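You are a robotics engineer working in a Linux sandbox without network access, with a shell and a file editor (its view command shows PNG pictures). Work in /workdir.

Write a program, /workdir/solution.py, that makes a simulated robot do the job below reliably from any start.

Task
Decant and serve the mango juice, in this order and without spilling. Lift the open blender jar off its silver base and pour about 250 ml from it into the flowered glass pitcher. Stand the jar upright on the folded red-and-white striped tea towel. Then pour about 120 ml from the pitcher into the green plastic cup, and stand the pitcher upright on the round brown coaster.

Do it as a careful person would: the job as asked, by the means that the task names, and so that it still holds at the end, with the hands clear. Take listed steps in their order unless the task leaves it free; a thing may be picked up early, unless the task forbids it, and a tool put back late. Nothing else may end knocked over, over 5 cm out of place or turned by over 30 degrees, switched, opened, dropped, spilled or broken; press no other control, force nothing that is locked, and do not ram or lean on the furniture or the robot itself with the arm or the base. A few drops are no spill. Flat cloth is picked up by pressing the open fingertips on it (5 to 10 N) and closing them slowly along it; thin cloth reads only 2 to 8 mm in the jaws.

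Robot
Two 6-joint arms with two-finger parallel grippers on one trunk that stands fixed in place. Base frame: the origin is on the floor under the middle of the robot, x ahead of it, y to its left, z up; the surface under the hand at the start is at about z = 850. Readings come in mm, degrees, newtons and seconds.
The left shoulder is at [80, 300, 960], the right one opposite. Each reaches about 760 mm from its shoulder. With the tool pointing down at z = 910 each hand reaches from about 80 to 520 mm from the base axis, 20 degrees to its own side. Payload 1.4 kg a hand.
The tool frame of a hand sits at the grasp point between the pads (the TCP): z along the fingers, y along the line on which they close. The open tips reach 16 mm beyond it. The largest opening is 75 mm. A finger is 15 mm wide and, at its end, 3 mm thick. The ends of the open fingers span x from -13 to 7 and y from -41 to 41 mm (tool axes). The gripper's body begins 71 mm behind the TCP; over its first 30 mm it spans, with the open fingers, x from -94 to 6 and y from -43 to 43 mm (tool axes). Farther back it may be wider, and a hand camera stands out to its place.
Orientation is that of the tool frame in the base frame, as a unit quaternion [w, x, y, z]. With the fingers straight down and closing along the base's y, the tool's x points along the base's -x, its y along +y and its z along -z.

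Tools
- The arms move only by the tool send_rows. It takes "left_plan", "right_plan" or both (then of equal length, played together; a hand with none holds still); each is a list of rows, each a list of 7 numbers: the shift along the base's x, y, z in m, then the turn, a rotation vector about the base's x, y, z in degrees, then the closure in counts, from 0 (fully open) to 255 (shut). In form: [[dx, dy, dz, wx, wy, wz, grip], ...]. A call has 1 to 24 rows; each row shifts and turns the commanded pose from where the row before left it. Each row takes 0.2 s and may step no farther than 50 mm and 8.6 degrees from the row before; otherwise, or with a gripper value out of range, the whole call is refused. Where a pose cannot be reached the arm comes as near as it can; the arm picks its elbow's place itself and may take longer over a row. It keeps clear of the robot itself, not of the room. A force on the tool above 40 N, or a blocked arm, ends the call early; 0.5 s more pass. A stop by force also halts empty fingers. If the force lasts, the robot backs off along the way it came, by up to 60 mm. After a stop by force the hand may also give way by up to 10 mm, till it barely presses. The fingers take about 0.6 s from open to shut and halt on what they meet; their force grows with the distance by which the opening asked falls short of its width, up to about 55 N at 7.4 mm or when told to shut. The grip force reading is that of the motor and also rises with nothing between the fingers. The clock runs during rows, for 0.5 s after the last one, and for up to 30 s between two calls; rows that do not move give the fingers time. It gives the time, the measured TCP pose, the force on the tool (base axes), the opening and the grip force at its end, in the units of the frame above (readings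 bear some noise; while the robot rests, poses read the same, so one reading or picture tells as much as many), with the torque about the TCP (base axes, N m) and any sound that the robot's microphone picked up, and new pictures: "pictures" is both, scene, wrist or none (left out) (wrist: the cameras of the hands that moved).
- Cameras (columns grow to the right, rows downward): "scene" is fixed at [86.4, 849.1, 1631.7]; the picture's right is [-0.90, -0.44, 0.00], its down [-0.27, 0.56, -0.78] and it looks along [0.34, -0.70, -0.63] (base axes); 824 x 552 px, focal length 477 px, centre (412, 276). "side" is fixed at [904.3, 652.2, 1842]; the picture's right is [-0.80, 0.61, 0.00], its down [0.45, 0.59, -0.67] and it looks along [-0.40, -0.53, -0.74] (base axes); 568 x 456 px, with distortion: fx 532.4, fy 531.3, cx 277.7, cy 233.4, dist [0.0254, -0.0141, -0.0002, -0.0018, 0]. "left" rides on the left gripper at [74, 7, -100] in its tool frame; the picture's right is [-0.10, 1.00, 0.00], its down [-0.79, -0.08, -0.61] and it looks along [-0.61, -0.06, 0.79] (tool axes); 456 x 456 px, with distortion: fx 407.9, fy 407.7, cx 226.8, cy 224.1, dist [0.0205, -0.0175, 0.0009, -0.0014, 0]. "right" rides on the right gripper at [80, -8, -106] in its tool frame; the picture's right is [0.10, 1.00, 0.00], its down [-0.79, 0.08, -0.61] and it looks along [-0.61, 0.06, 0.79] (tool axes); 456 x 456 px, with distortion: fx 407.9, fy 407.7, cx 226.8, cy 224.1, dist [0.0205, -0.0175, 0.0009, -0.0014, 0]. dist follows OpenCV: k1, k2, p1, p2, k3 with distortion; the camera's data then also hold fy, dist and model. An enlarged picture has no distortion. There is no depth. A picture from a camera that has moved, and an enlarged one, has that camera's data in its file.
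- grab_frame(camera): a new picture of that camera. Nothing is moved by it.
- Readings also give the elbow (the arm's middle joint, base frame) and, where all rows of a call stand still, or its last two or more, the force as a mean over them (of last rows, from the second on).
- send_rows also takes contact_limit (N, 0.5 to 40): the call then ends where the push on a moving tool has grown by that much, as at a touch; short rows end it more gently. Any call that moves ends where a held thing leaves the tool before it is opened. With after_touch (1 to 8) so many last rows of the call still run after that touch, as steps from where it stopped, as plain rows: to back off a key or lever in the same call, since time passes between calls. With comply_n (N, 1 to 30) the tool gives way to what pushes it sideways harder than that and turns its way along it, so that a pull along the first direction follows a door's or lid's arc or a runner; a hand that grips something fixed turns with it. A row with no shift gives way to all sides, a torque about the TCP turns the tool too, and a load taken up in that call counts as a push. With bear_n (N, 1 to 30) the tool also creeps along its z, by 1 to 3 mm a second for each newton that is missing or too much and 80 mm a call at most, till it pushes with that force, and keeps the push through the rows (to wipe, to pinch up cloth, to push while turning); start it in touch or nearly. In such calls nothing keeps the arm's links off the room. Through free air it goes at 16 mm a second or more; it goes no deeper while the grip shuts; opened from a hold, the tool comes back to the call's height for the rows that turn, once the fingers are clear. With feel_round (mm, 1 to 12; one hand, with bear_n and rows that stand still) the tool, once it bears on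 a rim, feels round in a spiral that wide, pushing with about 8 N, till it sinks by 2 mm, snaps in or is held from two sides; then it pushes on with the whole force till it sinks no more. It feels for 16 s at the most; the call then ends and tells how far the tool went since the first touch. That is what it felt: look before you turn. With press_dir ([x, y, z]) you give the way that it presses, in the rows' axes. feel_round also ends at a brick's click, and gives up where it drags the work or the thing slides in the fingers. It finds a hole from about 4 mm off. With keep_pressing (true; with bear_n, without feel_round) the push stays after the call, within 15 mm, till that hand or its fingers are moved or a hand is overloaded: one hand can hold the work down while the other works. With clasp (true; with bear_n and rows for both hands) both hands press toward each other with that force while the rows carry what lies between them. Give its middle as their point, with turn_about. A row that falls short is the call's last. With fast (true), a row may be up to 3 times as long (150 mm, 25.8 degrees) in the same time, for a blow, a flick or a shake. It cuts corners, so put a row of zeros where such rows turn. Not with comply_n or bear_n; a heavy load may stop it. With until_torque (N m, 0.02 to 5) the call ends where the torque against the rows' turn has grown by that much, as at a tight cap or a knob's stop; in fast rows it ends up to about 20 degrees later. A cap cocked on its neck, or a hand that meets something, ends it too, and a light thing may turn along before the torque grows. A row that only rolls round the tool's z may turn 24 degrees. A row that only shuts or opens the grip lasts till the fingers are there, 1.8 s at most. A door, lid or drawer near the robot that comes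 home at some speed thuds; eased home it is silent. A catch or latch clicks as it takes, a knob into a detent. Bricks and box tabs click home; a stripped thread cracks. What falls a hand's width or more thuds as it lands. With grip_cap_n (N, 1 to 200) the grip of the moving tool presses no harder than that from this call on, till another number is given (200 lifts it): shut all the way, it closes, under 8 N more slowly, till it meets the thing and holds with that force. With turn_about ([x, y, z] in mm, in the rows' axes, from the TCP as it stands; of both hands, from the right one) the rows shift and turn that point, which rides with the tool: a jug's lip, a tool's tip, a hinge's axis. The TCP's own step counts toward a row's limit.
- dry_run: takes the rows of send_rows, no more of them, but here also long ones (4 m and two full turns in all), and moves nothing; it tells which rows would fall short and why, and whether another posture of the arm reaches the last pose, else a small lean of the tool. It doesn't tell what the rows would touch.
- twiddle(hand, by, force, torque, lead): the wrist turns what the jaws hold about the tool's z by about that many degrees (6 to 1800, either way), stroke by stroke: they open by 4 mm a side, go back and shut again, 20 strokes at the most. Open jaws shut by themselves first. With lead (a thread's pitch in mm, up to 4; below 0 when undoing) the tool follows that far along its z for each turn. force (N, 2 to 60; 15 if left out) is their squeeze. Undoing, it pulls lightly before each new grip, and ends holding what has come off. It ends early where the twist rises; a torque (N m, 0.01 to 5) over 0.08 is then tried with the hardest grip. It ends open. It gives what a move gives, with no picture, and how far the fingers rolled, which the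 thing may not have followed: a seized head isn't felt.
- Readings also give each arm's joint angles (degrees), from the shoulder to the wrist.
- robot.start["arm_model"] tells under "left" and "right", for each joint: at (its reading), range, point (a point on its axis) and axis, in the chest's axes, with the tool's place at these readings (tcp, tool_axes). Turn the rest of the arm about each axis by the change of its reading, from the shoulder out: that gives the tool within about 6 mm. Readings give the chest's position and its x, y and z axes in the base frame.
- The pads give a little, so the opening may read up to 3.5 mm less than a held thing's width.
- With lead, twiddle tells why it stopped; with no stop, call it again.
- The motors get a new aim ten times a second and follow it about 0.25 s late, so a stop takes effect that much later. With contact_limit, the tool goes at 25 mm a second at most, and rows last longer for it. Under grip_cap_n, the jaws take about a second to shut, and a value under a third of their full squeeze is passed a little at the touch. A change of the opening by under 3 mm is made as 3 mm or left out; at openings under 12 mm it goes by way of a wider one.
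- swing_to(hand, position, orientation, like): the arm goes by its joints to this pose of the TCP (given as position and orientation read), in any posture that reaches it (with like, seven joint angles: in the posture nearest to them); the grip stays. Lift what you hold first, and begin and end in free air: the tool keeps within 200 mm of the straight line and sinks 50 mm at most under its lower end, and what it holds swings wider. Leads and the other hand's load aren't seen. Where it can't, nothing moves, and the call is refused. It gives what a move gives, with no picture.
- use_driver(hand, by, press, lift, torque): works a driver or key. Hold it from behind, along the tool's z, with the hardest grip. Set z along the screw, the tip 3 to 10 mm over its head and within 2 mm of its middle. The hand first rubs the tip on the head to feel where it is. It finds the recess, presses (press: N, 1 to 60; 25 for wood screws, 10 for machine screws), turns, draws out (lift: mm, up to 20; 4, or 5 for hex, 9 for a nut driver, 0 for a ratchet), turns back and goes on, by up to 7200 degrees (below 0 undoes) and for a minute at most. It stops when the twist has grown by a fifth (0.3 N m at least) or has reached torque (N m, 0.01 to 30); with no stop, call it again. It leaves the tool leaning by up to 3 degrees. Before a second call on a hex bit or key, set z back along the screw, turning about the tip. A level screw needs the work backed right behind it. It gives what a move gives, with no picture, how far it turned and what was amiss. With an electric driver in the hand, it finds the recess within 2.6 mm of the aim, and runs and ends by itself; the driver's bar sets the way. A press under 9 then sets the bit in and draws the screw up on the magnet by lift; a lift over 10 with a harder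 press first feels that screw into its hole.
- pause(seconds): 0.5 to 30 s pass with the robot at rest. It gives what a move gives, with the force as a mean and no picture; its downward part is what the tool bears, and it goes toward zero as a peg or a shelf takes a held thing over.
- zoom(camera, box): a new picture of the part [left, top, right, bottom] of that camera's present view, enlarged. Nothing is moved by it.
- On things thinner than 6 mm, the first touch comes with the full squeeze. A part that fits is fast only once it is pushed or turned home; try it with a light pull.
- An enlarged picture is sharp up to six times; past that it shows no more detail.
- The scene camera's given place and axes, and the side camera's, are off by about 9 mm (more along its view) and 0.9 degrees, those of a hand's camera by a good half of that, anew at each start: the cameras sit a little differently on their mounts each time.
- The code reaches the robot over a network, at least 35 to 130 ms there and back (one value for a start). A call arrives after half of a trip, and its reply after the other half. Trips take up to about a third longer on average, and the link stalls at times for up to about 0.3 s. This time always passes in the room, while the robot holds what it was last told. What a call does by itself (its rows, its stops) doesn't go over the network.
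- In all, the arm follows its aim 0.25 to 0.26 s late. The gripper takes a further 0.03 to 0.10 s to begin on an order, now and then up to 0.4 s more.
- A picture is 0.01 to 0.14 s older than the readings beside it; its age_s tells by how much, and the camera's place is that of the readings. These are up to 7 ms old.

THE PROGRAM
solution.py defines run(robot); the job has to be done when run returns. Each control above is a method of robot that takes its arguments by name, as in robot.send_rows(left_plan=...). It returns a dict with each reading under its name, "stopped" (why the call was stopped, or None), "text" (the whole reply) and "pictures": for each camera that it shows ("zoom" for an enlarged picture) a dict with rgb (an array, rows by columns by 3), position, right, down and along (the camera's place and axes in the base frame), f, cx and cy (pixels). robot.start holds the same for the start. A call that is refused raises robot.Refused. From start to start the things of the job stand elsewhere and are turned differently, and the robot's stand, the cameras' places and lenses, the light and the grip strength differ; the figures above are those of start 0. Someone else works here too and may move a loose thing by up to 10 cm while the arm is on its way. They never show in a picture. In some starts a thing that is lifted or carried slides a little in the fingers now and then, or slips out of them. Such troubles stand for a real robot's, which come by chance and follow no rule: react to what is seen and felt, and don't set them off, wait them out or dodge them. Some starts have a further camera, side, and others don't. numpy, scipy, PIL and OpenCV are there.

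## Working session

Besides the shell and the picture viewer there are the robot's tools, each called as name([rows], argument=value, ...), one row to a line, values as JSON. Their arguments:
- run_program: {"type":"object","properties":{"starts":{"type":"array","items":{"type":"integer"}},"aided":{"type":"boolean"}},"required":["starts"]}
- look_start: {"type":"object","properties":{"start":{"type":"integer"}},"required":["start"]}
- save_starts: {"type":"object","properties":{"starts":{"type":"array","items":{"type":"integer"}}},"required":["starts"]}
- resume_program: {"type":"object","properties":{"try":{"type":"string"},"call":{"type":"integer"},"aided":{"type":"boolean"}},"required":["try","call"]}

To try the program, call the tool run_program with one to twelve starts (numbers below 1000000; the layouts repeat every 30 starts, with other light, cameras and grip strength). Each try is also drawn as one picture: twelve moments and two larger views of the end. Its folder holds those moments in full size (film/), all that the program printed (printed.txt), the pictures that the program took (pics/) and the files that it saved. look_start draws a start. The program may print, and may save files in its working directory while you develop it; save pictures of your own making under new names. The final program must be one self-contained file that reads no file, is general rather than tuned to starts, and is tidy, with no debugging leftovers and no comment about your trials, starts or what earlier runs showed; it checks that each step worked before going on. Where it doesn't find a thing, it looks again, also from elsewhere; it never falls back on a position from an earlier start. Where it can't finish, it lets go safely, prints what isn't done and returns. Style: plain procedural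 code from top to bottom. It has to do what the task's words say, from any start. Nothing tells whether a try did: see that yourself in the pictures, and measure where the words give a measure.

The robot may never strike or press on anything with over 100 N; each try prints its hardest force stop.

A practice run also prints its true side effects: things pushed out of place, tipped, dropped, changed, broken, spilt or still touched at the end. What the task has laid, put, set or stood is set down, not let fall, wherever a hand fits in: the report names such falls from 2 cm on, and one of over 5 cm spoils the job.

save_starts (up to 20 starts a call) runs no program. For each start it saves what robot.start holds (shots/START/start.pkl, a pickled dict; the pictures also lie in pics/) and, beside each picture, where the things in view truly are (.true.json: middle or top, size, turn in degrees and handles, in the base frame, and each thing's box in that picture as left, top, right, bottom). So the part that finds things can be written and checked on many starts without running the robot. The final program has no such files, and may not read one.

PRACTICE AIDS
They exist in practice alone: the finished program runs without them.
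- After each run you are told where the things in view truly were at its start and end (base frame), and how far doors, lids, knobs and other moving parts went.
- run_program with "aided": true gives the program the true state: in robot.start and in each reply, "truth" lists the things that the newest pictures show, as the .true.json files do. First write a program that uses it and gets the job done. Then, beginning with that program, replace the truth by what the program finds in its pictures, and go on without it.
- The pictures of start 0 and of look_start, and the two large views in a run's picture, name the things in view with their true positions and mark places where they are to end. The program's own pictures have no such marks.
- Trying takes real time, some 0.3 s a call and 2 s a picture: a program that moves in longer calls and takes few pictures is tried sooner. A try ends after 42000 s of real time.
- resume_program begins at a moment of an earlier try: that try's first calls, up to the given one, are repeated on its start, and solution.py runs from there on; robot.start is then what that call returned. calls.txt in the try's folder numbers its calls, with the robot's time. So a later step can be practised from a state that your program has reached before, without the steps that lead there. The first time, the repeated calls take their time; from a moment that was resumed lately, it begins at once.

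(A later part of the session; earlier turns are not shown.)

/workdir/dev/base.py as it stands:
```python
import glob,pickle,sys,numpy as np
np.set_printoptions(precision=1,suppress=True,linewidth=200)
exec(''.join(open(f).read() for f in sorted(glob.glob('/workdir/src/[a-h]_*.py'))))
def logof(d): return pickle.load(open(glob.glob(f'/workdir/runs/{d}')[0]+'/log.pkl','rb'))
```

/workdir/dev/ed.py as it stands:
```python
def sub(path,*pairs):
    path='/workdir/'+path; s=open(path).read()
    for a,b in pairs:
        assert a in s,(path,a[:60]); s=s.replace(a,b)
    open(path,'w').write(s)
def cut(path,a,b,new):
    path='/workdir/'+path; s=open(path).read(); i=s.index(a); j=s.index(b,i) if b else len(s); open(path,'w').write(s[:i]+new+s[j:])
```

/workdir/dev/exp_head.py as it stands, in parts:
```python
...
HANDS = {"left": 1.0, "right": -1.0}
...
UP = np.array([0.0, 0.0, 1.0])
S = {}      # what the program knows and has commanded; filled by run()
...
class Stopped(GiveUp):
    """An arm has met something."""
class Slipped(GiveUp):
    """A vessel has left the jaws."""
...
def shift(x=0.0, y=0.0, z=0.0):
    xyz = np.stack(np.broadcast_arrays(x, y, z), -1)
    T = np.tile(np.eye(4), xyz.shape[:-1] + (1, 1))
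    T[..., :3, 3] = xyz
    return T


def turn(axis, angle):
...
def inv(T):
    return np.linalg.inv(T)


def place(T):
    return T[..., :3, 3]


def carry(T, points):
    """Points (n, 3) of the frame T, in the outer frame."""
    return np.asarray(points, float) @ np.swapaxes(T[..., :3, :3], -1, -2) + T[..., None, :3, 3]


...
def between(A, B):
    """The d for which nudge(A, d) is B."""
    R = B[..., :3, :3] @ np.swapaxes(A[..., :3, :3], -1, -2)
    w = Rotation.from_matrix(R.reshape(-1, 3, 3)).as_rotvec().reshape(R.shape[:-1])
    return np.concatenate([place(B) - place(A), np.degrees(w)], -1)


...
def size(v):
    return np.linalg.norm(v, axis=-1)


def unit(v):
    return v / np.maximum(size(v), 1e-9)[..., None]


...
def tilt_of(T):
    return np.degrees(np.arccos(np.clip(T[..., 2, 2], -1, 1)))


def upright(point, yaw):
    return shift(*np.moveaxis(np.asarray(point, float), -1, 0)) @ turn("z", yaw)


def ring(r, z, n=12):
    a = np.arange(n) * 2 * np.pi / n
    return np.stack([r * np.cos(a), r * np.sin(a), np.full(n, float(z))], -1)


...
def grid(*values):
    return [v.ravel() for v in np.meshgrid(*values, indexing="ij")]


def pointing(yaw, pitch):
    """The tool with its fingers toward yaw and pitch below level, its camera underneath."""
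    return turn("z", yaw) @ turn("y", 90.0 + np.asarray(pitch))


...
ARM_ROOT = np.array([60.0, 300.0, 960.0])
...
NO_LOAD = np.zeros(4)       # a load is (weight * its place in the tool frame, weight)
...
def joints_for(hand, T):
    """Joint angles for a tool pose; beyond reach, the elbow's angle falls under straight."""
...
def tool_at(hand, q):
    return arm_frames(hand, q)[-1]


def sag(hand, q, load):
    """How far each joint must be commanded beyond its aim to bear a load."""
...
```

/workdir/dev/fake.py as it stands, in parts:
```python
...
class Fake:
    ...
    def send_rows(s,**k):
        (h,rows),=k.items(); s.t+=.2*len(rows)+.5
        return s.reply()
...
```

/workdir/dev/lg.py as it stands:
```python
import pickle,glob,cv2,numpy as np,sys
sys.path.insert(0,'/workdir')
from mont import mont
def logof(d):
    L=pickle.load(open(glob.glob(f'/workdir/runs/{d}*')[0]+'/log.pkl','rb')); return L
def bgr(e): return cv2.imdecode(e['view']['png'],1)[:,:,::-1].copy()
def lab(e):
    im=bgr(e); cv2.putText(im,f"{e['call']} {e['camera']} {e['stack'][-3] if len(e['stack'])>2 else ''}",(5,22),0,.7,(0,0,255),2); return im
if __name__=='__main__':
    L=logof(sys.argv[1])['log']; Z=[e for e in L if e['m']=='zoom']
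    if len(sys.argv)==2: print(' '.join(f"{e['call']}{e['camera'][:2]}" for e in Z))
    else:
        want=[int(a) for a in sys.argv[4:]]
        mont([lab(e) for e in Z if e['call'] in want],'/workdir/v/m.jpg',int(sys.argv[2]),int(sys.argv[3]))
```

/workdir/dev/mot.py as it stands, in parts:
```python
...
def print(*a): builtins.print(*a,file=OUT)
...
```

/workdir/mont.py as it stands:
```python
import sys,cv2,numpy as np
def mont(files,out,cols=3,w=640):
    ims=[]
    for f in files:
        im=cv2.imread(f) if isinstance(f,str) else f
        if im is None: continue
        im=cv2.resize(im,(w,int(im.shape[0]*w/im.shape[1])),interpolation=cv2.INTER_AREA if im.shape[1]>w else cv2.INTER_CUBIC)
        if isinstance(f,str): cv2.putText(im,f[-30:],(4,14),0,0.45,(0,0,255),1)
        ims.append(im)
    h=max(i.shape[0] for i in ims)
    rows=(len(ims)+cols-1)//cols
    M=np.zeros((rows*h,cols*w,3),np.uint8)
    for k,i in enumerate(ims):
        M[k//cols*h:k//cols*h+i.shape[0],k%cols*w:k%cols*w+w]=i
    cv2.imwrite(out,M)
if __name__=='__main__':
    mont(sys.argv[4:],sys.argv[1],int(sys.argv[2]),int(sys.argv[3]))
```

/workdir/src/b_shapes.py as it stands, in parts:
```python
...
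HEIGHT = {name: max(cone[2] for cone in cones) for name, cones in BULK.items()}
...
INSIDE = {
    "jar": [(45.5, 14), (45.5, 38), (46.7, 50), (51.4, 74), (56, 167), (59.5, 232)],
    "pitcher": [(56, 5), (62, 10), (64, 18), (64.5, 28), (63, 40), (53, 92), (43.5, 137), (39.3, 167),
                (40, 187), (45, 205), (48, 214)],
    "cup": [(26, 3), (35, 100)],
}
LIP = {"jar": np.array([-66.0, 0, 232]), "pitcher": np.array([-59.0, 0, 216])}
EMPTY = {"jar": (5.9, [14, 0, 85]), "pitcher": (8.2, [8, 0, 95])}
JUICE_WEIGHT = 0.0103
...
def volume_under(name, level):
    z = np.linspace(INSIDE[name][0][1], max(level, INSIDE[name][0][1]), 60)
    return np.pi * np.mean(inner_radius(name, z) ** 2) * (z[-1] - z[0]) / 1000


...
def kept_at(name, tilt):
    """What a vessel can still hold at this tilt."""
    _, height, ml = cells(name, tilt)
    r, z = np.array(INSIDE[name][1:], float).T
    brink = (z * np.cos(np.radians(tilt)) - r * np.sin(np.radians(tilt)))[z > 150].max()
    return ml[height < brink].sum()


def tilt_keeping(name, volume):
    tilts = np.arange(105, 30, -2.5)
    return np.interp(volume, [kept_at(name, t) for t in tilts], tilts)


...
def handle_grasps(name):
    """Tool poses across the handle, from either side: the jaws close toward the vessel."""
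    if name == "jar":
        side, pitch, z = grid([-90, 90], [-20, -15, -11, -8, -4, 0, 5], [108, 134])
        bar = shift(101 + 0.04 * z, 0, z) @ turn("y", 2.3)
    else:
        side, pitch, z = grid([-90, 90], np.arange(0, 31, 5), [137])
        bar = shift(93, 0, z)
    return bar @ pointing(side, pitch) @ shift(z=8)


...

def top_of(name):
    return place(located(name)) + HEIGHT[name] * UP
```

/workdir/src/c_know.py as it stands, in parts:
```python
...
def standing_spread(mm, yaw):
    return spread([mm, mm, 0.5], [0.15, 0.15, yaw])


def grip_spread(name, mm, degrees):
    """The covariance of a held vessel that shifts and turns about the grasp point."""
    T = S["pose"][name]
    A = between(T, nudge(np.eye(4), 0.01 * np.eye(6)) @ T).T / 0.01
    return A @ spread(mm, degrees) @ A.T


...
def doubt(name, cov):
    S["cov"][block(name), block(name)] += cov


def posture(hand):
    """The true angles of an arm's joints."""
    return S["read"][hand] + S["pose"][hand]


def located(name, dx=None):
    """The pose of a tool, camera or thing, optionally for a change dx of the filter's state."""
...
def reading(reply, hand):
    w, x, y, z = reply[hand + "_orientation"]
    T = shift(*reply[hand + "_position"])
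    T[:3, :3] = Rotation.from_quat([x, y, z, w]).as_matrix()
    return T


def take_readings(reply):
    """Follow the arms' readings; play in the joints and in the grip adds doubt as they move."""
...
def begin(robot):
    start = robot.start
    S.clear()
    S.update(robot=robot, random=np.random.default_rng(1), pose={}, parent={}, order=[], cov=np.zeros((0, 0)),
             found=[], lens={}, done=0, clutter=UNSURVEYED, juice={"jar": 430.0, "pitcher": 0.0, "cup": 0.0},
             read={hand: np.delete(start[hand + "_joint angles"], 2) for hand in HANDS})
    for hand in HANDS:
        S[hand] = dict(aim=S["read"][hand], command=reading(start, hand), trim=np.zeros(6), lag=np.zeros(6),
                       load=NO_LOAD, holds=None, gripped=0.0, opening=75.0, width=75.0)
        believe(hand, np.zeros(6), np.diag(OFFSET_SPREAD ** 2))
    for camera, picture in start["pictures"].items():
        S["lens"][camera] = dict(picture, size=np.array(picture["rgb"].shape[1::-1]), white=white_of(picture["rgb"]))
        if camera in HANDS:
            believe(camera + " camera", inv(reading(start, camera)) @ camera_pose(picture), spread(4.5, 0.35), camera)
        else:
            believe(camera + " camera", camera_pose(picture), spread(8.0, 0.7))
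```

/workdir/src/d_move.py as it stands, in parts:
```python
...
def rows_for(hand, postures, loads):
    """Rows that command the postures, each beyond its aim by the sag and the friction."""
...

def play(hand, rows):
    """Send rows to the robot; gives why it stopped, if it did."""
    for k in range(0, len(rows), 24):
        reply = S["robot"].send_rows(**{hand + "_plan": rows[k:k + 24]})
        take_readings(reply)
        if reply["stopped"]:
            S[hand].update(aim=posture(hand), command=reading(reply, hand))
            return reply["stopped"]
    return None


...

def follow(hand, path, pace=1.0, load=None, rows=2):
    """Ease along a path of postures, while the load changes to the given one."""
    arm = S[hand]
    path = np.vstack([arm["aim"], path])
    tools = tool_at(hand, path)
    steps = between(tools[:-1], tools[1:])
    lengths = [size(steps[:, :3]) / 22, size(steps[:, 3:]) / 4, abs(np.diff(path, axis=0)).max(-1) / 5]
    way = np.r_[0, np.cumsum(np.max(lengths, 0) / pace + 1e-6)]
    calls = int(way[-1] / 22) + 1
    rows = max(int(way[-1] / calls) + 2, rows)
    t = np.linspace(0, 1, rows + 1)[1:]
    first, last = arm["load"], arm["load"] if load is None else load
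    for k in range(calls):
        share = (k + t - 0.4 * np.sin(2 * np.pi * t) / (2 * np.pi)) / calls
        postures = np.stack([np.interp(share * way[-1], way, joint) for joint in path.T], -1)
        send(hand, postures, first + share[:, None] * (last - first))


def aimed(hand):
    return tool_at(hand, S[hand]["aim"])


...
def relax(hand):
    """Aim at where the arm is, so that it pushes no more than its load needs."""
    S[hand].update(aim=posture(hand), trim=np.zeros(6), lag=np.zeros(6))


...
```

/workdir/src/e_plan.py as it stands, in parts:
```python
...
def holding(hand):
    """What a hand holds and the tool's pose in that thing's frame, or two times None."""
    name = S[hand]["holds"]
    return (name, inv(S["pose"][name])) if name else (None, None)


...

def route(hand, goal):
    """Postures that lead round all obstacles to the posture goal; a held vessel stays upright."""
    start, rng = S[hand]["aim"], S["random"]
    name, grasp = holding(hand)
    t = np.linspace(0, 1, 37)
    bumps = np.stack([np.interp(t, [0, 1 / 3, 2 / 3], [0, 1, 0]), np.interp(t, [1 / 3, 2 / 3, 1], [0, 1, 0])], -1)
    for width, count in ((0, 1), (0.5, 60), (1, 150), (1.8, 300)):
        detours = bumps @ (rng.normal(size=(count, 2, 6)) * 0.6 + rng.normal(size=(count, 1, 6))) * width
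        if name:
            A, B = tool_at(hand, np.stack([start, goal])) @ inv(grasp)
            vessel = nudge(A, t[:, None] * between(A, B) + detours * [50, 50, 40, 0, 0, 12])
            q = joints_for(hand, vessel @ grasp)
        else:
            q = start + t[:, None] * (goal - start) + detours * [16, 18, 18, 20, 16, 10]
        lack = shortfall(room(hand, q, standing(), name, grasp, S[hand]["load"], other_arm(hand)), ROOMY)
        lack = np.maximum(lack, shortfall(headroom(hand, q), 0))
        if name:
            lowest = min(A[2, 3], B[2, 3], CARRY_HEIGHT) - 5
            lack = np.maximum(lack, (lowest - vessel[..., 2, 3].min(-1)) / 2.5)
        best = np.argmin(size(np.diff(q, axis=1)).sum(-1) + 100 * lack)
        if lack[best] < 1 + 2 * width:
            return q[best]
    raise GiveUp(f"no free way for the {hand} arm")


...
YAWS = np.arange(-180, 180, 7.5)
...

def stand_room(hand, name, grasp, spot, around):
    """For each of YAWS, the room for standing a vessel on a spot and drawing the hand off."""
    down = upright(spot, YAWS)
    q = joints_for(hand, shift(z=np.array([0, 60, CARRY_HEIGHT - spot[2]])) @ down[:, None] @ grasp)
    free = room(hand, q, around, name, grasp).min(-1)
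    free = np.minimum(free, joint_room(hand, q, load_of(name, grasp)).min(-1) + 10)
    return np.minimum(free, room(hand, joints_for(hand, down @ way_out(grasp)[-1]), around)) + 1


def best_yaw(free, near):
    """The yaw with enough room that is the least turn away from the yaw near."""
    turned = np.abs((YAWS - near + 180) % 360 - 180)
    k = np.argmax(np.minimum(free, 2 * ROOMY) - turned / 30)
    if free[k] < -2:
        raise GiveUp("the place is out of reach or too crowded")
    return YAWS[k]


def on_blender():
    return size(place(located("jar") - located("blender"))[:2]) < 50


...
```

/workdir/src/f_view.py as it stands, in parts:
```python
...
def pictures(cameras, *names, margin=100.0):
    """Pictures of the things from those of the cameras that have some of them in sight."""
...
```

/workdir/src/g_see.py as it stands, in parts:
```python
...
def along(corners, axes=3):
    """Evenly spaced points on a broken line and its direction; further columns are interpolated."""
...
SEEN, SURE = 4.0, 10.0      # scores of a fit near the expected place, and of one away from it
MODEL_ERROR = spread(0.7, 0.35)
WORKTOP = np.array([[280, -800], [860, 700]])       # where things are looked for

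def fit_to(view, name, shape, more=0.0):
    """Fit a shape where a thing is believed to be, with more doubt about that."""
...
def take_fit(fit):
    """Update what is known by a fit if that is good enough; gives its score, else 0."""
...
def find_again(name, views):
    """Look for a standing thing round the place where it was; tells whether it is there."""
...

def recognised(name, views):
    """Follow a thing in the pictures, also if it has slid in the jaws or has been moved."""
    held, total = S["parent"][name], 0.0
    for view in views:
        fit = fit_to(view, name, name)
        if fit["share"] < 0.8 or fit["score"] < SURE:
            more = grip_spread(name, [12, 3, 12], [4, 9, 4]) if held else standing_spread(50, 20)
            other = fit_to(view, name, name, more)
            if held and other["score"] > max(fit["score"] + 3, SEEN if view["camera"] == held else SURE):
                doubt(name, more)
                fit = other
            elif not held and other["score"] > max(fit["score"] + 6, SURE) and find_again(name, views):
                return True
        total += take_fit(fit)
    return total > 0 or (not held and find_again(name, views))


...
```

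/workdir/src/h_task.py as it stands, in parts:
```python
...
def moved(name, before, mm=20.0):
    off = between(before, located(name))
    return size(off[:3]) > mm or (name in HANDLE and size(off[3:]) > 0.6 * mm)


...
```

```bash
cd /workdir && cat > dev/pulses.py <<'E'
exec(open('/workdir/dev/base.py').read())
import re
NAMES={'jar':'blender jar','pitcher':'flowered glass pitcher'}
for run in sys.argv[1:]:
    L=logof(run)['log']; out=open(glob.glob(f'/workdir/runs/{run}')[0]+'/out.txt').read()
    print(run,re.findall(r'\[\d\d t\d+\] +level jar (\w+) L([\d.]+) c([\d.]+)',out))
    prev=None
    for k,e in enumerate(L):
        if e['m']=='pause' and 'pour_once' in e['stack'] and L[k+1]['m']=='send_rows':
            h=[h for h in HANDS if e['arms'][h]['holds']][0]; name=e['arms'][h]['holds']
            def tl(e): return tilt_of(tool_at(h,e['arms'][h]['aim'])@e['held'][h]),tilt_of(tool_at(h,np.delete(e['reply'][h+'_joint angles'],2)+e['off'][h])@e['held'][h]),[t['tilt'] for t in e['reply'].get('truth',[]) if t['name']==NAMES[name]]
            lv=re.findall(r'\[(\d+) t\d+\] +level (\w+) (\w+) L([\d.]+) c([\d.]+)',out); c=min(int(l[0]) for l in lv if int(l[0])>e['call'])
            a,b,d=tl(L[k-2]),tl(L[k-1]),tl(e)
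            print(f"  {e['call']} {name} pre {a[0]:.1f}->{a[1]:.1f} {a[2]} top {b[0]:.1f}->{b[1]:.1f} {b[2]} after {d[1]:.1f} {d[2]} t {L[k-1]['t']-L[k-2]['t']:.1f} real {[round(L[k+j]['real']) for j in (-2,-1,0,1,2)]}",[(l[2][:2],float(l[3])) for l in lv if int(l[0])==c and float(l[4])>.3])
E
python3 dev/pulses.py 013_start0 013_start3 013_start5 013_start10 013_start27
```

```text
013_start0 [('scene', '69.6', '0.53'), ('side', '71.2', '0.65'), ('left', '71.3', '0.60')]
  164 jar pre 69.7->70.1 [69] top 78.7->78.7 [78] after 78.7 [78] t 3.1 real [72, 272, 190, 268, 9] [('ri', 14.8), ('si', 14.6)]
  176 jar pre 74.4->74.8 [74] top 83.4->83.0 [83] after 83.0 [83] t 3.2 real [136, 390, 242, 258, 7] [('ri', 23.0), ('si', 22.3)]
  188 jar pre 86.0->85.4 [85] top 95.0->93.7 [93] after 93.8 [93] t 3.2 real [82, 386, 172, 161, 20] [('ri', 29.8), ('si', 27.5)]
  333 pitcher pre 79.2->79.2 [78] top 88.2->87.8 [86] after 87.8 [86] t 3.2 real [95, 203, 114, 132, 6] []
  345 pitcher pre 82.5->82.6 [81] top 91.5->90.9 [88] after 90.8 [88] t 3.2 real [56, 164, 86, 98, 6] []
  357 pitcher pre 84.1->84.0 [82] top 93.1->92.4 [90] after 92.4 [90] t 3.1 real [47, 118, 71, 102, 6] []
  369 pitcher pre 84.1->84.8 [85] top 93.1->93.0 [93] after 92.9 [93] t 3.2 real [53, 121, 71, 103, 7] [('le', 33.9)]
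  381 pitcher pre 86.8->87.8 [87] top 95.8->96.4 [95] after 96.3 [95] t 3.2 real [36, 86, 57, 74, 5] [('le', 46.5), ('si', 45.1)]
  393 pitcher pre 88.5->89.0 [88] top 97.5->97.3 [96] after 97.3 [96] t 3.2 real [35, 87, 53, 69, 9] [('le', 54.6), ('si', 52.7)]
013_start3 [('scene', '72.9', '0.61'), ('side', '72.6', '0.74'), ('left', '71.8', '0.60')]
  107 jar pre 69.2->68.7 [68] top 78.2->77.0 [77] after 76.9 [77] t 3.2 real [45, 205, 216, 265, 9] [('ri', 13.3), ('sc', 14.6), ('si', 14.2)]
  119 jar pre 72.5->72.3 [72] top 81.5->80.9 [81] after 81.0 [81] t 3.3 real [106, 382, 260, 298, 6] [('ri', 20.4), ('sc', 21.5), ('si', 20.5)]
  131 jar pre 73.9->73.6 [73] top 82.9->81.9 [82] after 82.0 [82] t 3.3 real [61, 190, 134, 270, 6] [('ri', 23.3), ('sc', 24.3), ('si', 23.2)]
  143 jar pre 74.0->73.5 [73] top 83.0->82.6 [82] after 82.5 [82] t 3.2 real [30, 167, 150, 272, 5] [('ri', 25.0), ('sc', 25.5), ('si', 24.2)]
  280 pitcher pre 81.4->81.4 [82] top 90.4->90.6 [91] after 90.5 [91] t 3.3 real [72, 213, 141, 179, 6] []
  292 pitcher pre 86.0->85.9 [87] top 95.0->94.3 [95] after 94.2 [95] t 3.3 real [95, 193, 101, 101, 4] [('ri', 52.3), ('sc', 51.6), ('si', 51.3)]
013_start5 [('scene', '73.7', '0.56'), ('side', '71.7', '0.64'), ('left', '77.5', '0.50')]
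  143 jar pre 68.6->68.0 [67] top 77.6->76.9 [75] after 76.9 [75] t 3.2 real [47, 208, 206, 216, 5] [('ri', 11.2)]
  155 jar pre 72.8->73.0 [73] top 81.8->80.8 [81] after 80.8 [81] t 3.2 real [100, 420, 254, 312, 5] [('ri', 20.2)]
  167 jar pre 74.0->73.6 [73] top 83.0->82.0 [82] after 82.1 [82] t 3.3 real [71, 196, 205, 229, 14] [('ri', 22.6)]
  179 jar pre 74.4->74.3 [74] top 83.4->82.5 [82] after 82.4 [82] t 3.1 real [58, 151, 202, 263, 6] [('ri', 23.5)]
  191 jar pre 74.5->74.0 [74] top 83.5->82.4 [82] after 82.4 [82] t 3.2 real [39, 180, 154, 261, 15] [('ri', 23.6)]
  203 jar pre 74.5->73.7 [73] top 83.5->82.5 [82] after 82.5 [82] t 3.2 real [33, 166, 161, 246, 5] [('ri', 24.5)]
  215 jar pre 74.3->73.6 [73] top 83.3->82.2 [82] after 82.2 [82] t 3.2 real [43, 108, 55, 101, 4] [('ri', 25.4)]
013_start10 [('scene', '71.8', '0.51'), ('side', '71.8', '0.66'), ('left', '72.5', '0.56')]
  121 jar pre 69.3->69.3 [69] top 78.3->77.6 [77] after 77.5 [77] t 3.2 real [45, 209, 217, 253, 4] [('ri', 14.0), ('sc', 14.7), ('si', 13.9)]
  133 jar pre 73.1->72.8 [73] top 82.1->82.0 [82] after 82.1 [82] t 3.2 real [93, 354, 278, 298, 15] [('ri', 22.2), ('sc', 23.2), ('si', 22.1)]
  145 jar pre 74.5->74.3 [74] top 83.5->83.7 [84] after 83.7 [84] t 3.2 real [54, 182, 172, 234, 8] [('ri', 25.8), ('sc', 26.3), ('si', 25.2)]
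013_start27 [('scene', '73.2', '0.68'), ('side', '72.8', '0.33'), ('left', '72.9', '0.59')]
  159 jar pre 69.1->64.9 [65] top 78.1->73.1 [73] after 73.1 [73] t 3.2 real [79, 254, 123, 217, 7] []
  171 jar pre 69.1->64.7 [65] top 78.1->72.9 [73] after 72.9 [73] t 3.1 real [67, 349, 142, 211, 19] []
  183 jar pre 69.1->64.7 [64] top 78.1->73.1 [73] after 73.0 [73] t 3.1 real [70, 239, 30, 142, 5] []
  195 jar pre 69.1->64.7 [64] top 78.1->73.0 [73] after 73.0 [73] t 3.2 real [22, 238, 43, 159, 5] []
  207 jar pre 69.1->64.7 [63] top 78.1->73.0 [71] after 73.0 [71] t 3.2 real [36, 245, 33, 133, 4] []
  219 jar pre 69.1->64.7 [64] top 78.1->72.9 [72] after 72.8 [72] t 3.1 real [47, 276, 130, 164, 5] []
  231 jar pre 69.1->64.4 [64] top 78.1->72.7 [72] after 72.7 [72] t 3.2 real [33, 236, 82, 164, 5] []
```

```bash
cd /workdir && export OMP_NUM_THREADS=1 && python3 - <<'E'
exec(open('/workdir/dev/base.py').read())
vp=lambda L: volume_under('pitcher',L)
data=[(70.7,78.5,14.7),(70.7,83.0,22.7),(70.7,93.5,29.3),(72.4,77,14),(72.4,81,20.8),(72.4,82,23.6),(72.4,82.5,24.9),(73,76.2,11.2),(73,80.8,20.2),(73,82,22.6),(73,82.4,23.5),(72,77.5,14.2),(72,82.1,22.5),(72,83.7,25.8),(73,73,5)]
for ins in ([(50,33),(52,74),(56,167),(59.5,232)],[(49.5,32),(51.5,74),(56,167),(59.5,232)],[(50.5,33),(59.5,232)],[(51,34),(58,232)]):
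    INSIDE['jar']=ins
    print(ins,'V72',round(volume_under('jar',72)),[(t,round(volume_under('jar',L0)-vp(L)-kept_at('jar',t))) for L0,t,L in data])
print([(t,round(kept_at('pitcher',t))) for t in (80,84,86,88,90,91,92,93,94,95,96,97,100,105,110)])
E
sed -n '/\[277 t370\]  > pour_once/,/\[301/p' runs/013_start3/out.txt | cut -c1-110; python3 dev/lg.py 013_start3 3 600 287 288 289 299 300 301
```

```text
[(50, 33), (52, 74), (56, 167), (59.5, 232)] V72 318 [(78.5, 20), (83.0, 32), (93.5, -1), (77, -4), (81, 24), (82, 12), (82.5, 7), (76.2, 11), (80.8, 32), (82, 30), (82.4, 28), (77.5, 6), (82.1, 25), (83.7, 17), (73, -30)]
[(49.5, 32), (51.5, 74), (56, 167), (59.5, 232)] V72 320 [(78.5, 26), (83.0, 37), (93.5, 1), (77, 2), (81, 29), (82, 17), (82.5, 12), (76.2, 17), (80.8, 37), (82, 35), (82.4, 32), (77.5, 13), (82.1, 30), (83.7, 21), (73, -22)]
[(50.5, 33), (59.5, 232)] V72 324 [(78.5, 18), (83.0, 33), (93.5, 12), (77, -6), (81, 24), (82, 12), (82.5, 7), (76.2, 8), (80.8, 32), (82, 31), (82.4, 28), (77.5, 4), (82.1, 25), (83.7, 18), (73, -33)]
[(51, 34), (58, 232)] V72 319 [(78.5, 1), (83.0, 17), (93.5, 7), (77, -23), (81, 8), (82, -3), (82.5, -8), (76.2, -8), (80.8, 15), (82, 15), (82.4, 13), (77.5, -13), (82.1, 10), (83.7, 3), (73, -48)]
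[(80, 404), (84, 284), (86, 228), (88, 178), (90, 129), (91, 119), (92, 103), (93, 86), (94, 71), (95, 57), (96, 45), (97, 34), (100, 15), (105, 21), (110, 28)]
[277 t370]  > pour_once left pitcher cup 97.5 74.4
[286 t384]    see cup  le0 ri25 sc30 si31  d0/0.0  
[286 t384]    see pitcher held le7 ri-2 sc1 si13  d3/0.8  tilt 66.8 w16.0
[289 t384]    level cup right L27.9 c0.27 lo10 el60 V58
[289 t384]    level cup scene L48.1 c0.17 lo32 el51 V112
[289 t384]    level cup side L60.7 c0.14 lo36 el49 V150
[289 t384]    POURED cup model 68 -> 21 back 91 sd 5 src {'jar': np.float64(161.62515807727763), 'pitcher': np
[289 t384]  > pour_once left pitcher cup 97.5 74.4
[298 t399]    see cup  le0 ri23 sc31 si30  d0/0.0  
[298 t399]    see pitcher held le8 ri4 sc0 si13  d1/0.5  tilt 67.6 w16.0
[301 t399]    level cup right L52.3 c0.70 lo10 el60 V124
```

View /workdir/v/m.jpg

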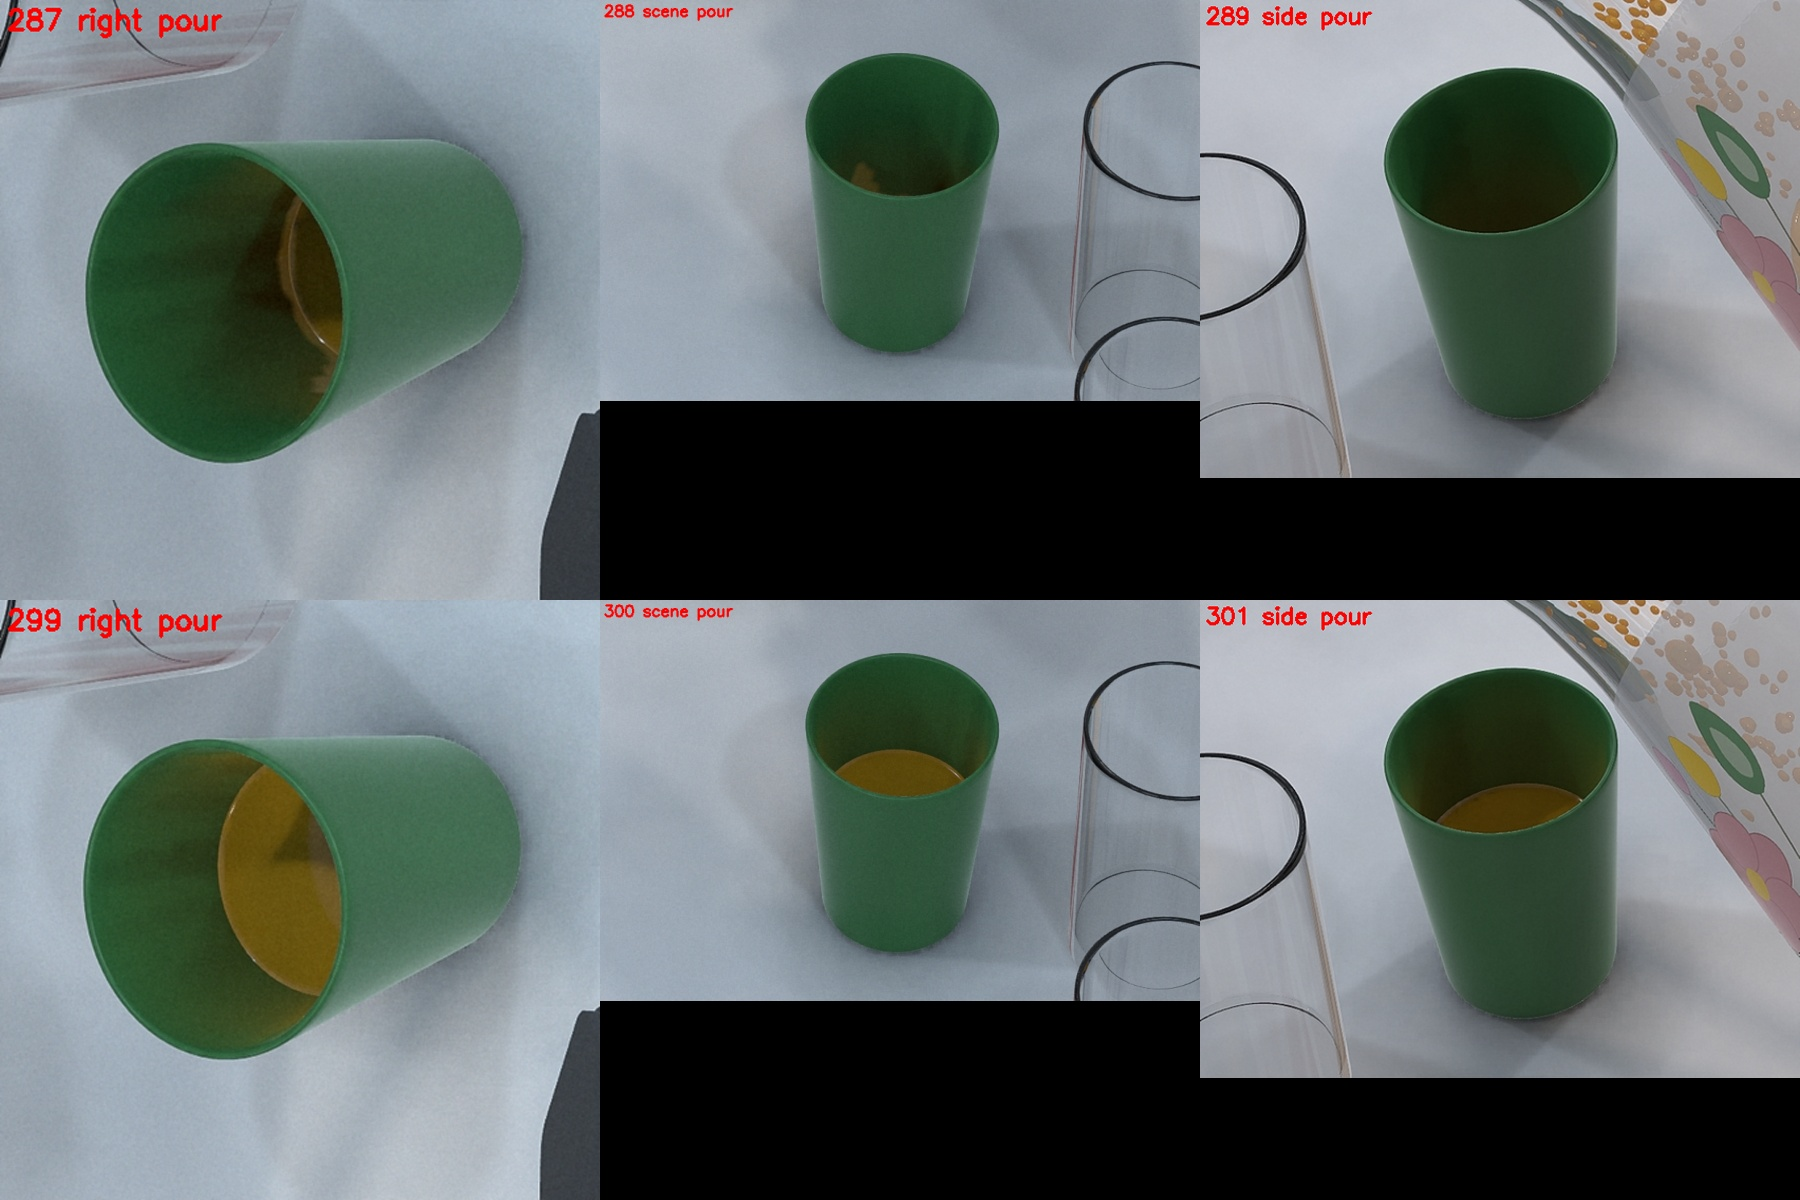

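```bash
cd /workdir && cp -r src /workdir/dev/src_013 && python3 - <<'E'
import sys; sys.path.insert(0,'/workdir/dev')
from ed import *
sub('src/b_shapes.py',
('"jar": [(45.5, 14), (45.5, 38), (46.7, 50), (51.4, 74), (56, 167), (59.5, 232)],','"jar": [(50, 33), (52, 74), (56, 167), (59.5, 232)],'),
('"jar": (5.9, [14, 0, 85])','"jar": (6.7, [12, 0, 78])'),
('tilts = np.arange(105, 30, -2.5)','tilts = np.arange(100, 30, -2.0)'),
('''        bar = shift(101 + 0.04 * z, 0, z) @ turn("y", 2.3)
    else:
        side, pitch, z = grid([-90, 90], np.arange(0, 31, 5), [137])
        bar = shift(93, 0, z)
    return bar @ pointing(side, pitch) @ shift(z=8)
''','''        return shift(101 + 0.04 * z, 0, z) @ turn("y", 2.3) @ pointing(side, pitch) @ shift(z=8)
    side, pitch = grid([-90, 90], [0, 5, 10, 15, 20])
    z = np.interp(pitch, [0, 10, 20], [126, 120, 108])      # the finger stays under the handle's arch
    return shift(85 + 0.06 * z, 0, z) @ turn("y", 3) @ pointing(side, pitch) @ shift(z=18)
'''),
('''def top_of(name):
    return place(located(name)) + HEIGHT[name] * UP
''','''def top_of(name):
    return place(located(name)) + HEIGHT[name] * UP


def foot_height(name):
    """The height of a vessel's lowest point."""
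    return carry(located(name), ring(55, 0))[:, 2].min()
'''))
sub('src/c_know.py',('"jar": 430.0','"jar": 325.0'),
('load=NO_LOAD, holds=None, gripped=0.0, opening=75.0, width=75.0)','load=NO_LOAD, holds=None, gripped=0.0, opening=75.0, width=75.0, options={})'))
cut('src/d_move.py','def play(hand, rows):','def follow(','''def play(hand, postures, loads):
    """Command the postures; gives why the arm stopped, if it did."""
    arm, rows = S[hand], rows_for(hand, postures, loads)
    for k in range(0, len(rows), 24):
        reply = S["robot"].send_rows(**{hand + "_plan": rows[k:k + 24]}, **arm["options"])
        arm["options"] = {}
        take_readings(reply)
        if reply["stopped"]:
            arm.update(aim=posture(hand), command=reading(reply, hand))
            return reply["stopped"]
    return None


def bear_again(hand, postures):
    """A stop among these postures has taken away the lead for the sag: give it back bit by bit."""
    arm, load = S[hand], S[hand]["load"]
    q = postures[np.argmin(size(postures - posture(hand) - sag(hand, posture(hand), load)))]
    for _ in range(3):
        relax(hand)
        arm.update(aim=q, command=tool_at(hand, q - S["pose"][hand]))
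        if not any(play(hand, [q] * 3, [share * load] * 3) for share in (0.25, 0.5, 0.75, 1)):
            break
    relax(hand)
    rows_for(hand, [arm["aim"]], [load])


def send(hand, postures, loads):
    """Command the postures, and check that the arm went on and that it still holds its vessel."""
    arm = S[hand]
    stopped = play(hand, postures, loads)
    if arm["holds"] and not stopped and arm["squeeze"] < 10:        # the jaws have given way: shut them again
        stopped = play(hand, [arm["aim"]] * 4, [arm["load"]] * 4)
    if arm["holds"] and arm["width"] < 0.4 * arm["gripped"]:
        raise Slipped(f"the {arm['holds']} slipped out of the {hand} hand")
    if stopped:
        if arm["holds"]:
            bear_again(hand, postures)
        raise Stopped(f"the {hand} arm was {stopped}")


''')
sub('src/e_plan.py',
('''def route(hand, goal):
    """Postures that lead round all obstacles to the posture goal; a held vessel stays upright."""
    start, rng = S[hand]["aim"], S["random"]
    name, grasp = holding(hand)
''','''def way_off_blender(hand):
    """Postures that raise the held jar over the blender's collar and draw it toward the arm."""
    rise = max(top_of("blender")[2] + 6 - foot_height("jar"), 0) * UP
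    inward = 60 * unit((ARM_ROOT * [1, HANDS[hand], 1] - place(located(hand))) * [1, 1, 0])
    corners = np.array([0 * UP, rise, rise + 0.2 * inward + 6 * UP, rise + inward + 24 * UP])
    return joints_for(hand, shift(*along(corners)[0].T) @ aimed(hand))


def route(hand, goal):
    """Postures that lead round all obstacles to the posture goal; a held vessel stays upright."""
    name, grasp = holding(hand)
    first = way_off_blender(hand) if name == "jar" and on_blender() else S[hand]["aim"][None]
    start, rng = first[-1], S["random"]
'''),
('            return q[best]\n','            return np.vstack([first[:-1], q[best]])\n'),
('''def stand_room(hand, name, grasp, spot, around):
    """For each of YAWS, the room for standing a vessel on a spot and drawing the hand off."""
    down = upright(spot, YAWS)
''','''def stand_room(hand, name, grasp, spot, around, yaws=YAWS):
    """For each of the yaws, the room for standing a vessel on a spot and drawing the hand off."""
    down = upright(spot, yaws)
'''),
('''def best_yaw(free, near):
    """The yaw with enough room that is the least turn away from the yaw near."""
    turned = np.abs((YAWS - near + 180) % 360 - 180)
''','''def best_yaw(free, near, yaws=YAWS):
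    """The yaw with enough room that is the least turn away from the yaw near."""
    turned = np.abs((yaws - near + 180) % 360 - 180)
'''),('    return YAWS[k]\n','    return yaws[k]\n'))
cut('src/g_see.py','def recognised(name, views):',None,'''def find_in_jaws(name, views, least):
    """Look for a held vessel that has swung far round in the jaws; tells whether it scores the least there."""
    poses = turn("y", np.arange(-26, 53, 13)) @ inv(S[S["parent"][name]]["grasp"])
    before, scores = S["pose"][name], []
    for pose in poses:
        S["pose"][name] = pose
        scores.append([fit_to(view, name, name, grip_spread(name, *SWING))["score"] for view in views])
    totals = np.maximum(scores, 0).sum(-1)
    S["pose"][name] = poses[np.argmax(totals)] if totals.max() > least else before
    if totals.max() > least:
        doubt(name, grip_spread(name, *SWING))
        for k in np.argsort(scores[np.argmax(totals)])[::-1]:
            take_fit(fit_to(views[k], name, name))
    return totals.max() > least


def recognised(name, views):
    """Follow a thing in the pictures, also if it has slid in the jaws or has been moved."""
    held, total = S["parent"][name], 0.0
    for view in views:
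        fit = fit_to(view, name, name)
        if fit["share"] < 0.8 or fit["score"] < SURE:
            more = grip_spread(name, *SLIDE) if held else standing_spread(50, 20)
            other = fit_to(view, name, name, more)
            if held and other["score"] > max(fit["score"] + 3, SEEN if view["camera"] == held else SURE):
                doubt(name, more)
                fit = other
            elif not held and other["score"] > max(fit["score"] + 6, SURE) and find_again(name, views):
                return True
        total += take_fit(fit)
    if held:
        return (total < SURE and find_in_jaws(name, views, total + SURE)) or total > 0
    return total > 0 or find_again(name, views)


def look(cameras, *names):
    """Take a picture of the things with each camera; gives those of them that were seen."""
    views = pictures(cameras, *names)
    return [name for name in names if views and recognised(name, views)]
''')
sub('src/g_see.py',('''WORKTOP = ''','''SLIDE = ([12, 3, 12], [4, 9, 4])        # how far a vessel may shift and turn in the jaws, in the tool's axes
SWING = ([12, 4, 12], [9, 6, 6])        # and how far it may be from one of the poses that it can swing to
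WORKTOP = '''))
E
cat > dev/t_swing.py <<'E'
exec(open('/workdir/dev/base.py').read())
import copy,time
NAMES={'jar':'blender jar','pitcher':'flowered glass pitcher'}
def load(run,calls):
    L=logof(run); E=[e for e in L['log'] if e['call'] in calls and e['m']=='zoom']
    S.clear(); S.update(copy.deepcopy(E[0]['S']),lens=L['lens'],random=np.random.default_rng(1))
    views=[dict(e['view'],rgb=cv2.imdecode(e['view']['png'],1),camera=e['camera'],read=S['read'],widths={h:S[h]['width'] for h in HANDS}) for e in E]
    for v in views: v['size']=np.array(v['rgb'].shape[1::-1])
    tr=[e['reply']['truth'] for e in L['log'] if e['call']<calls[0] and e['m']!='zoom' and 'truth' in e['reply']]
    return views,tr[-1] if tr else []
if __name__=='__main__':
  for run,calls in (('013_start0',[294]),('013_start0',[294,295]),('013_start0',[294,295,296]),('013_start0',[311,312,313]),('013_start0',[327,328,329]),('013_start0',[327,328,329,330]),('013_start10',[260]),('013_start10',[260,261]),('013_start10',[260,261,262]),('013_start10',[266]),('013_start10',[266,267]),('013_start10',[266,267,268]),('013_start12',[106]),('013_start12',[106,107])):
    views,tr=load(run,calls); h=[h for h in HANDS if S[h]['holds']][0]; name=S[h]['holds']
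    t=time.time(); r=recognised(name,views); t=time.time()-t
    d=between(inv(S[h]['grasp']),S['pose'][name])[3:]
    print(run,calls,r,'rot',d,'rod',(carry(S['pose'][name],place(S[h]['grasp'])[None]))[0],'tilt',tilt_of(located(name)).round(),'centre',carry(located(name),[[16.5,0,108]] if name=='pitcher' else [[24,0,116]])[0].round(),[(x['tilt'],x['centre']) for x in tr if x['name']==NAMES[name]],[round(fit_to(v,name,name)['score']) for v in views],f'{t:.1f}s')
E
export OMP_NUM_THREADS=1; python3 dev/t_swing.py
```

```text
013_start0 [294] False rot [-0.2  0.5 -3.8] rod [ 0.5 -2.3  0.9] tilt 3.0 centre [ 529.   86. 1100.] [(40, [583.0, 90.0, 1052.0])] [-13] 1.0s
013_start0 [294, 295] False rot [-0.2  0.5 -3.8] rod [ 0.5 -2.3  0.9] tilt 3.0 centre [ 529.   86. 1100.] [(40, [583.0, 90.0, 1052.0])] [-13, -31] 2.3s
013_start0 [294, 295, 296] False rot [-0.2  0.5 -3.8] rod [ 0.5 -2.3  0.9] tilt 3.0 centre [ 529.   86. 1100.] [(40, [583.0, 90.0, 1052.0])] [-13, -31, -49] 3.6s
013_start0 [311, 312, 313] False rot [-0.2  0.5 -3.8] rod [ 0.5 -2.3  0.9] tilt 1.0 centre [ 476. -323. 1112.] [(40, [494.0, -377.0, 1064.0])] [-16, -10, -30] 4.3s
013_start0 [327, 328, 329] False rot [-0.3  0.5 -3.8] rod [ 0.5 -2.3  0.8] tilt 66.0 centre [ 467. -338. 1081.] [(68, [486.0, -370.0, 1076.0])] [-7, -15, -14] 4.1s
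013_start0 [327, 328, 329, 330] True rot [23.4 27.6 -8.6] rod [10.5 -6.9 12.1] tilt 68.0 centre [ 485. -365. 1086.] [(68, [486.0, -370.0, 1076.0])] [0, -1, -5, 18] 5.8s
013_start10 [260] True rot [-0.4 -2.2 -2.5] rod [-1.1  9.2 13.5] tilt 3.0 centre [ 456.   12. 1001.] [(16, [465.0, 5.0, 976.0])] [5] 0.8s
013_start10 [260, 261] True rot [-0.4 -2.2 -2.5] rod [-1.1  9.2 13.5] tilt 3.0 centre [ 456.   12. 1001.] [(16, [465.0, 5.0, 976.0])] [5, -35] 2.0s
013_start10 [260, 261, 262] True rot [-16.5  14.6   5.6] rod [10.   8.1  6.2] tilt 16.0 centre [461.  11. 977.] [(16, [465.0, 5.0, 976.0])] [11, -4, 12] 3.4s
013_start10 [266] False rot [ 0.4 -0.1 -3.1] rod [ 0.7  3.7 -1.3] tilt 9.0 centre [ 443.   27. 1110.] [(40, [514.0, -13.0, 1047.0])] [-5] 1.0s
013_start10 [266, 267] False rot [ 0.4 -0.1 -3.1] rod [ 0.7  3.7 -1.3] tilt 9.0 centre [ 443.   27. 1110.] [(40, [514.0, -13.0, 1047.0])] [-5, -26] 2.5s
013_start10 [266, 267, 268] False rot [ 0.4 -0.1 -3.1] rod [ 0.7  3.7 -1.3] tilt 9.0 centre [ 443.   27. 1110.] [(40, [514.0, -13.0, 1047.0])] [-5, -26, -21] 3.9s
013_start12 [106] False rot [-2.  -0.5  4.7] rod [ 2.6  3.7 -3.2] tilt 4.0 centre [ 721.  176. 1138.] [(13, [721.0, 174.0, 1137.0])] [-4] 1.2s
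013_start12 [106, 107] True rot [  1.2 -14.5   3.9] rod [-0.3  3.6  2.5] tilt 13.0 centre [ 722.  177. 1140.] [(13, [721.0, 174.0, 1137.0])] [5, 38] 0.6s
```

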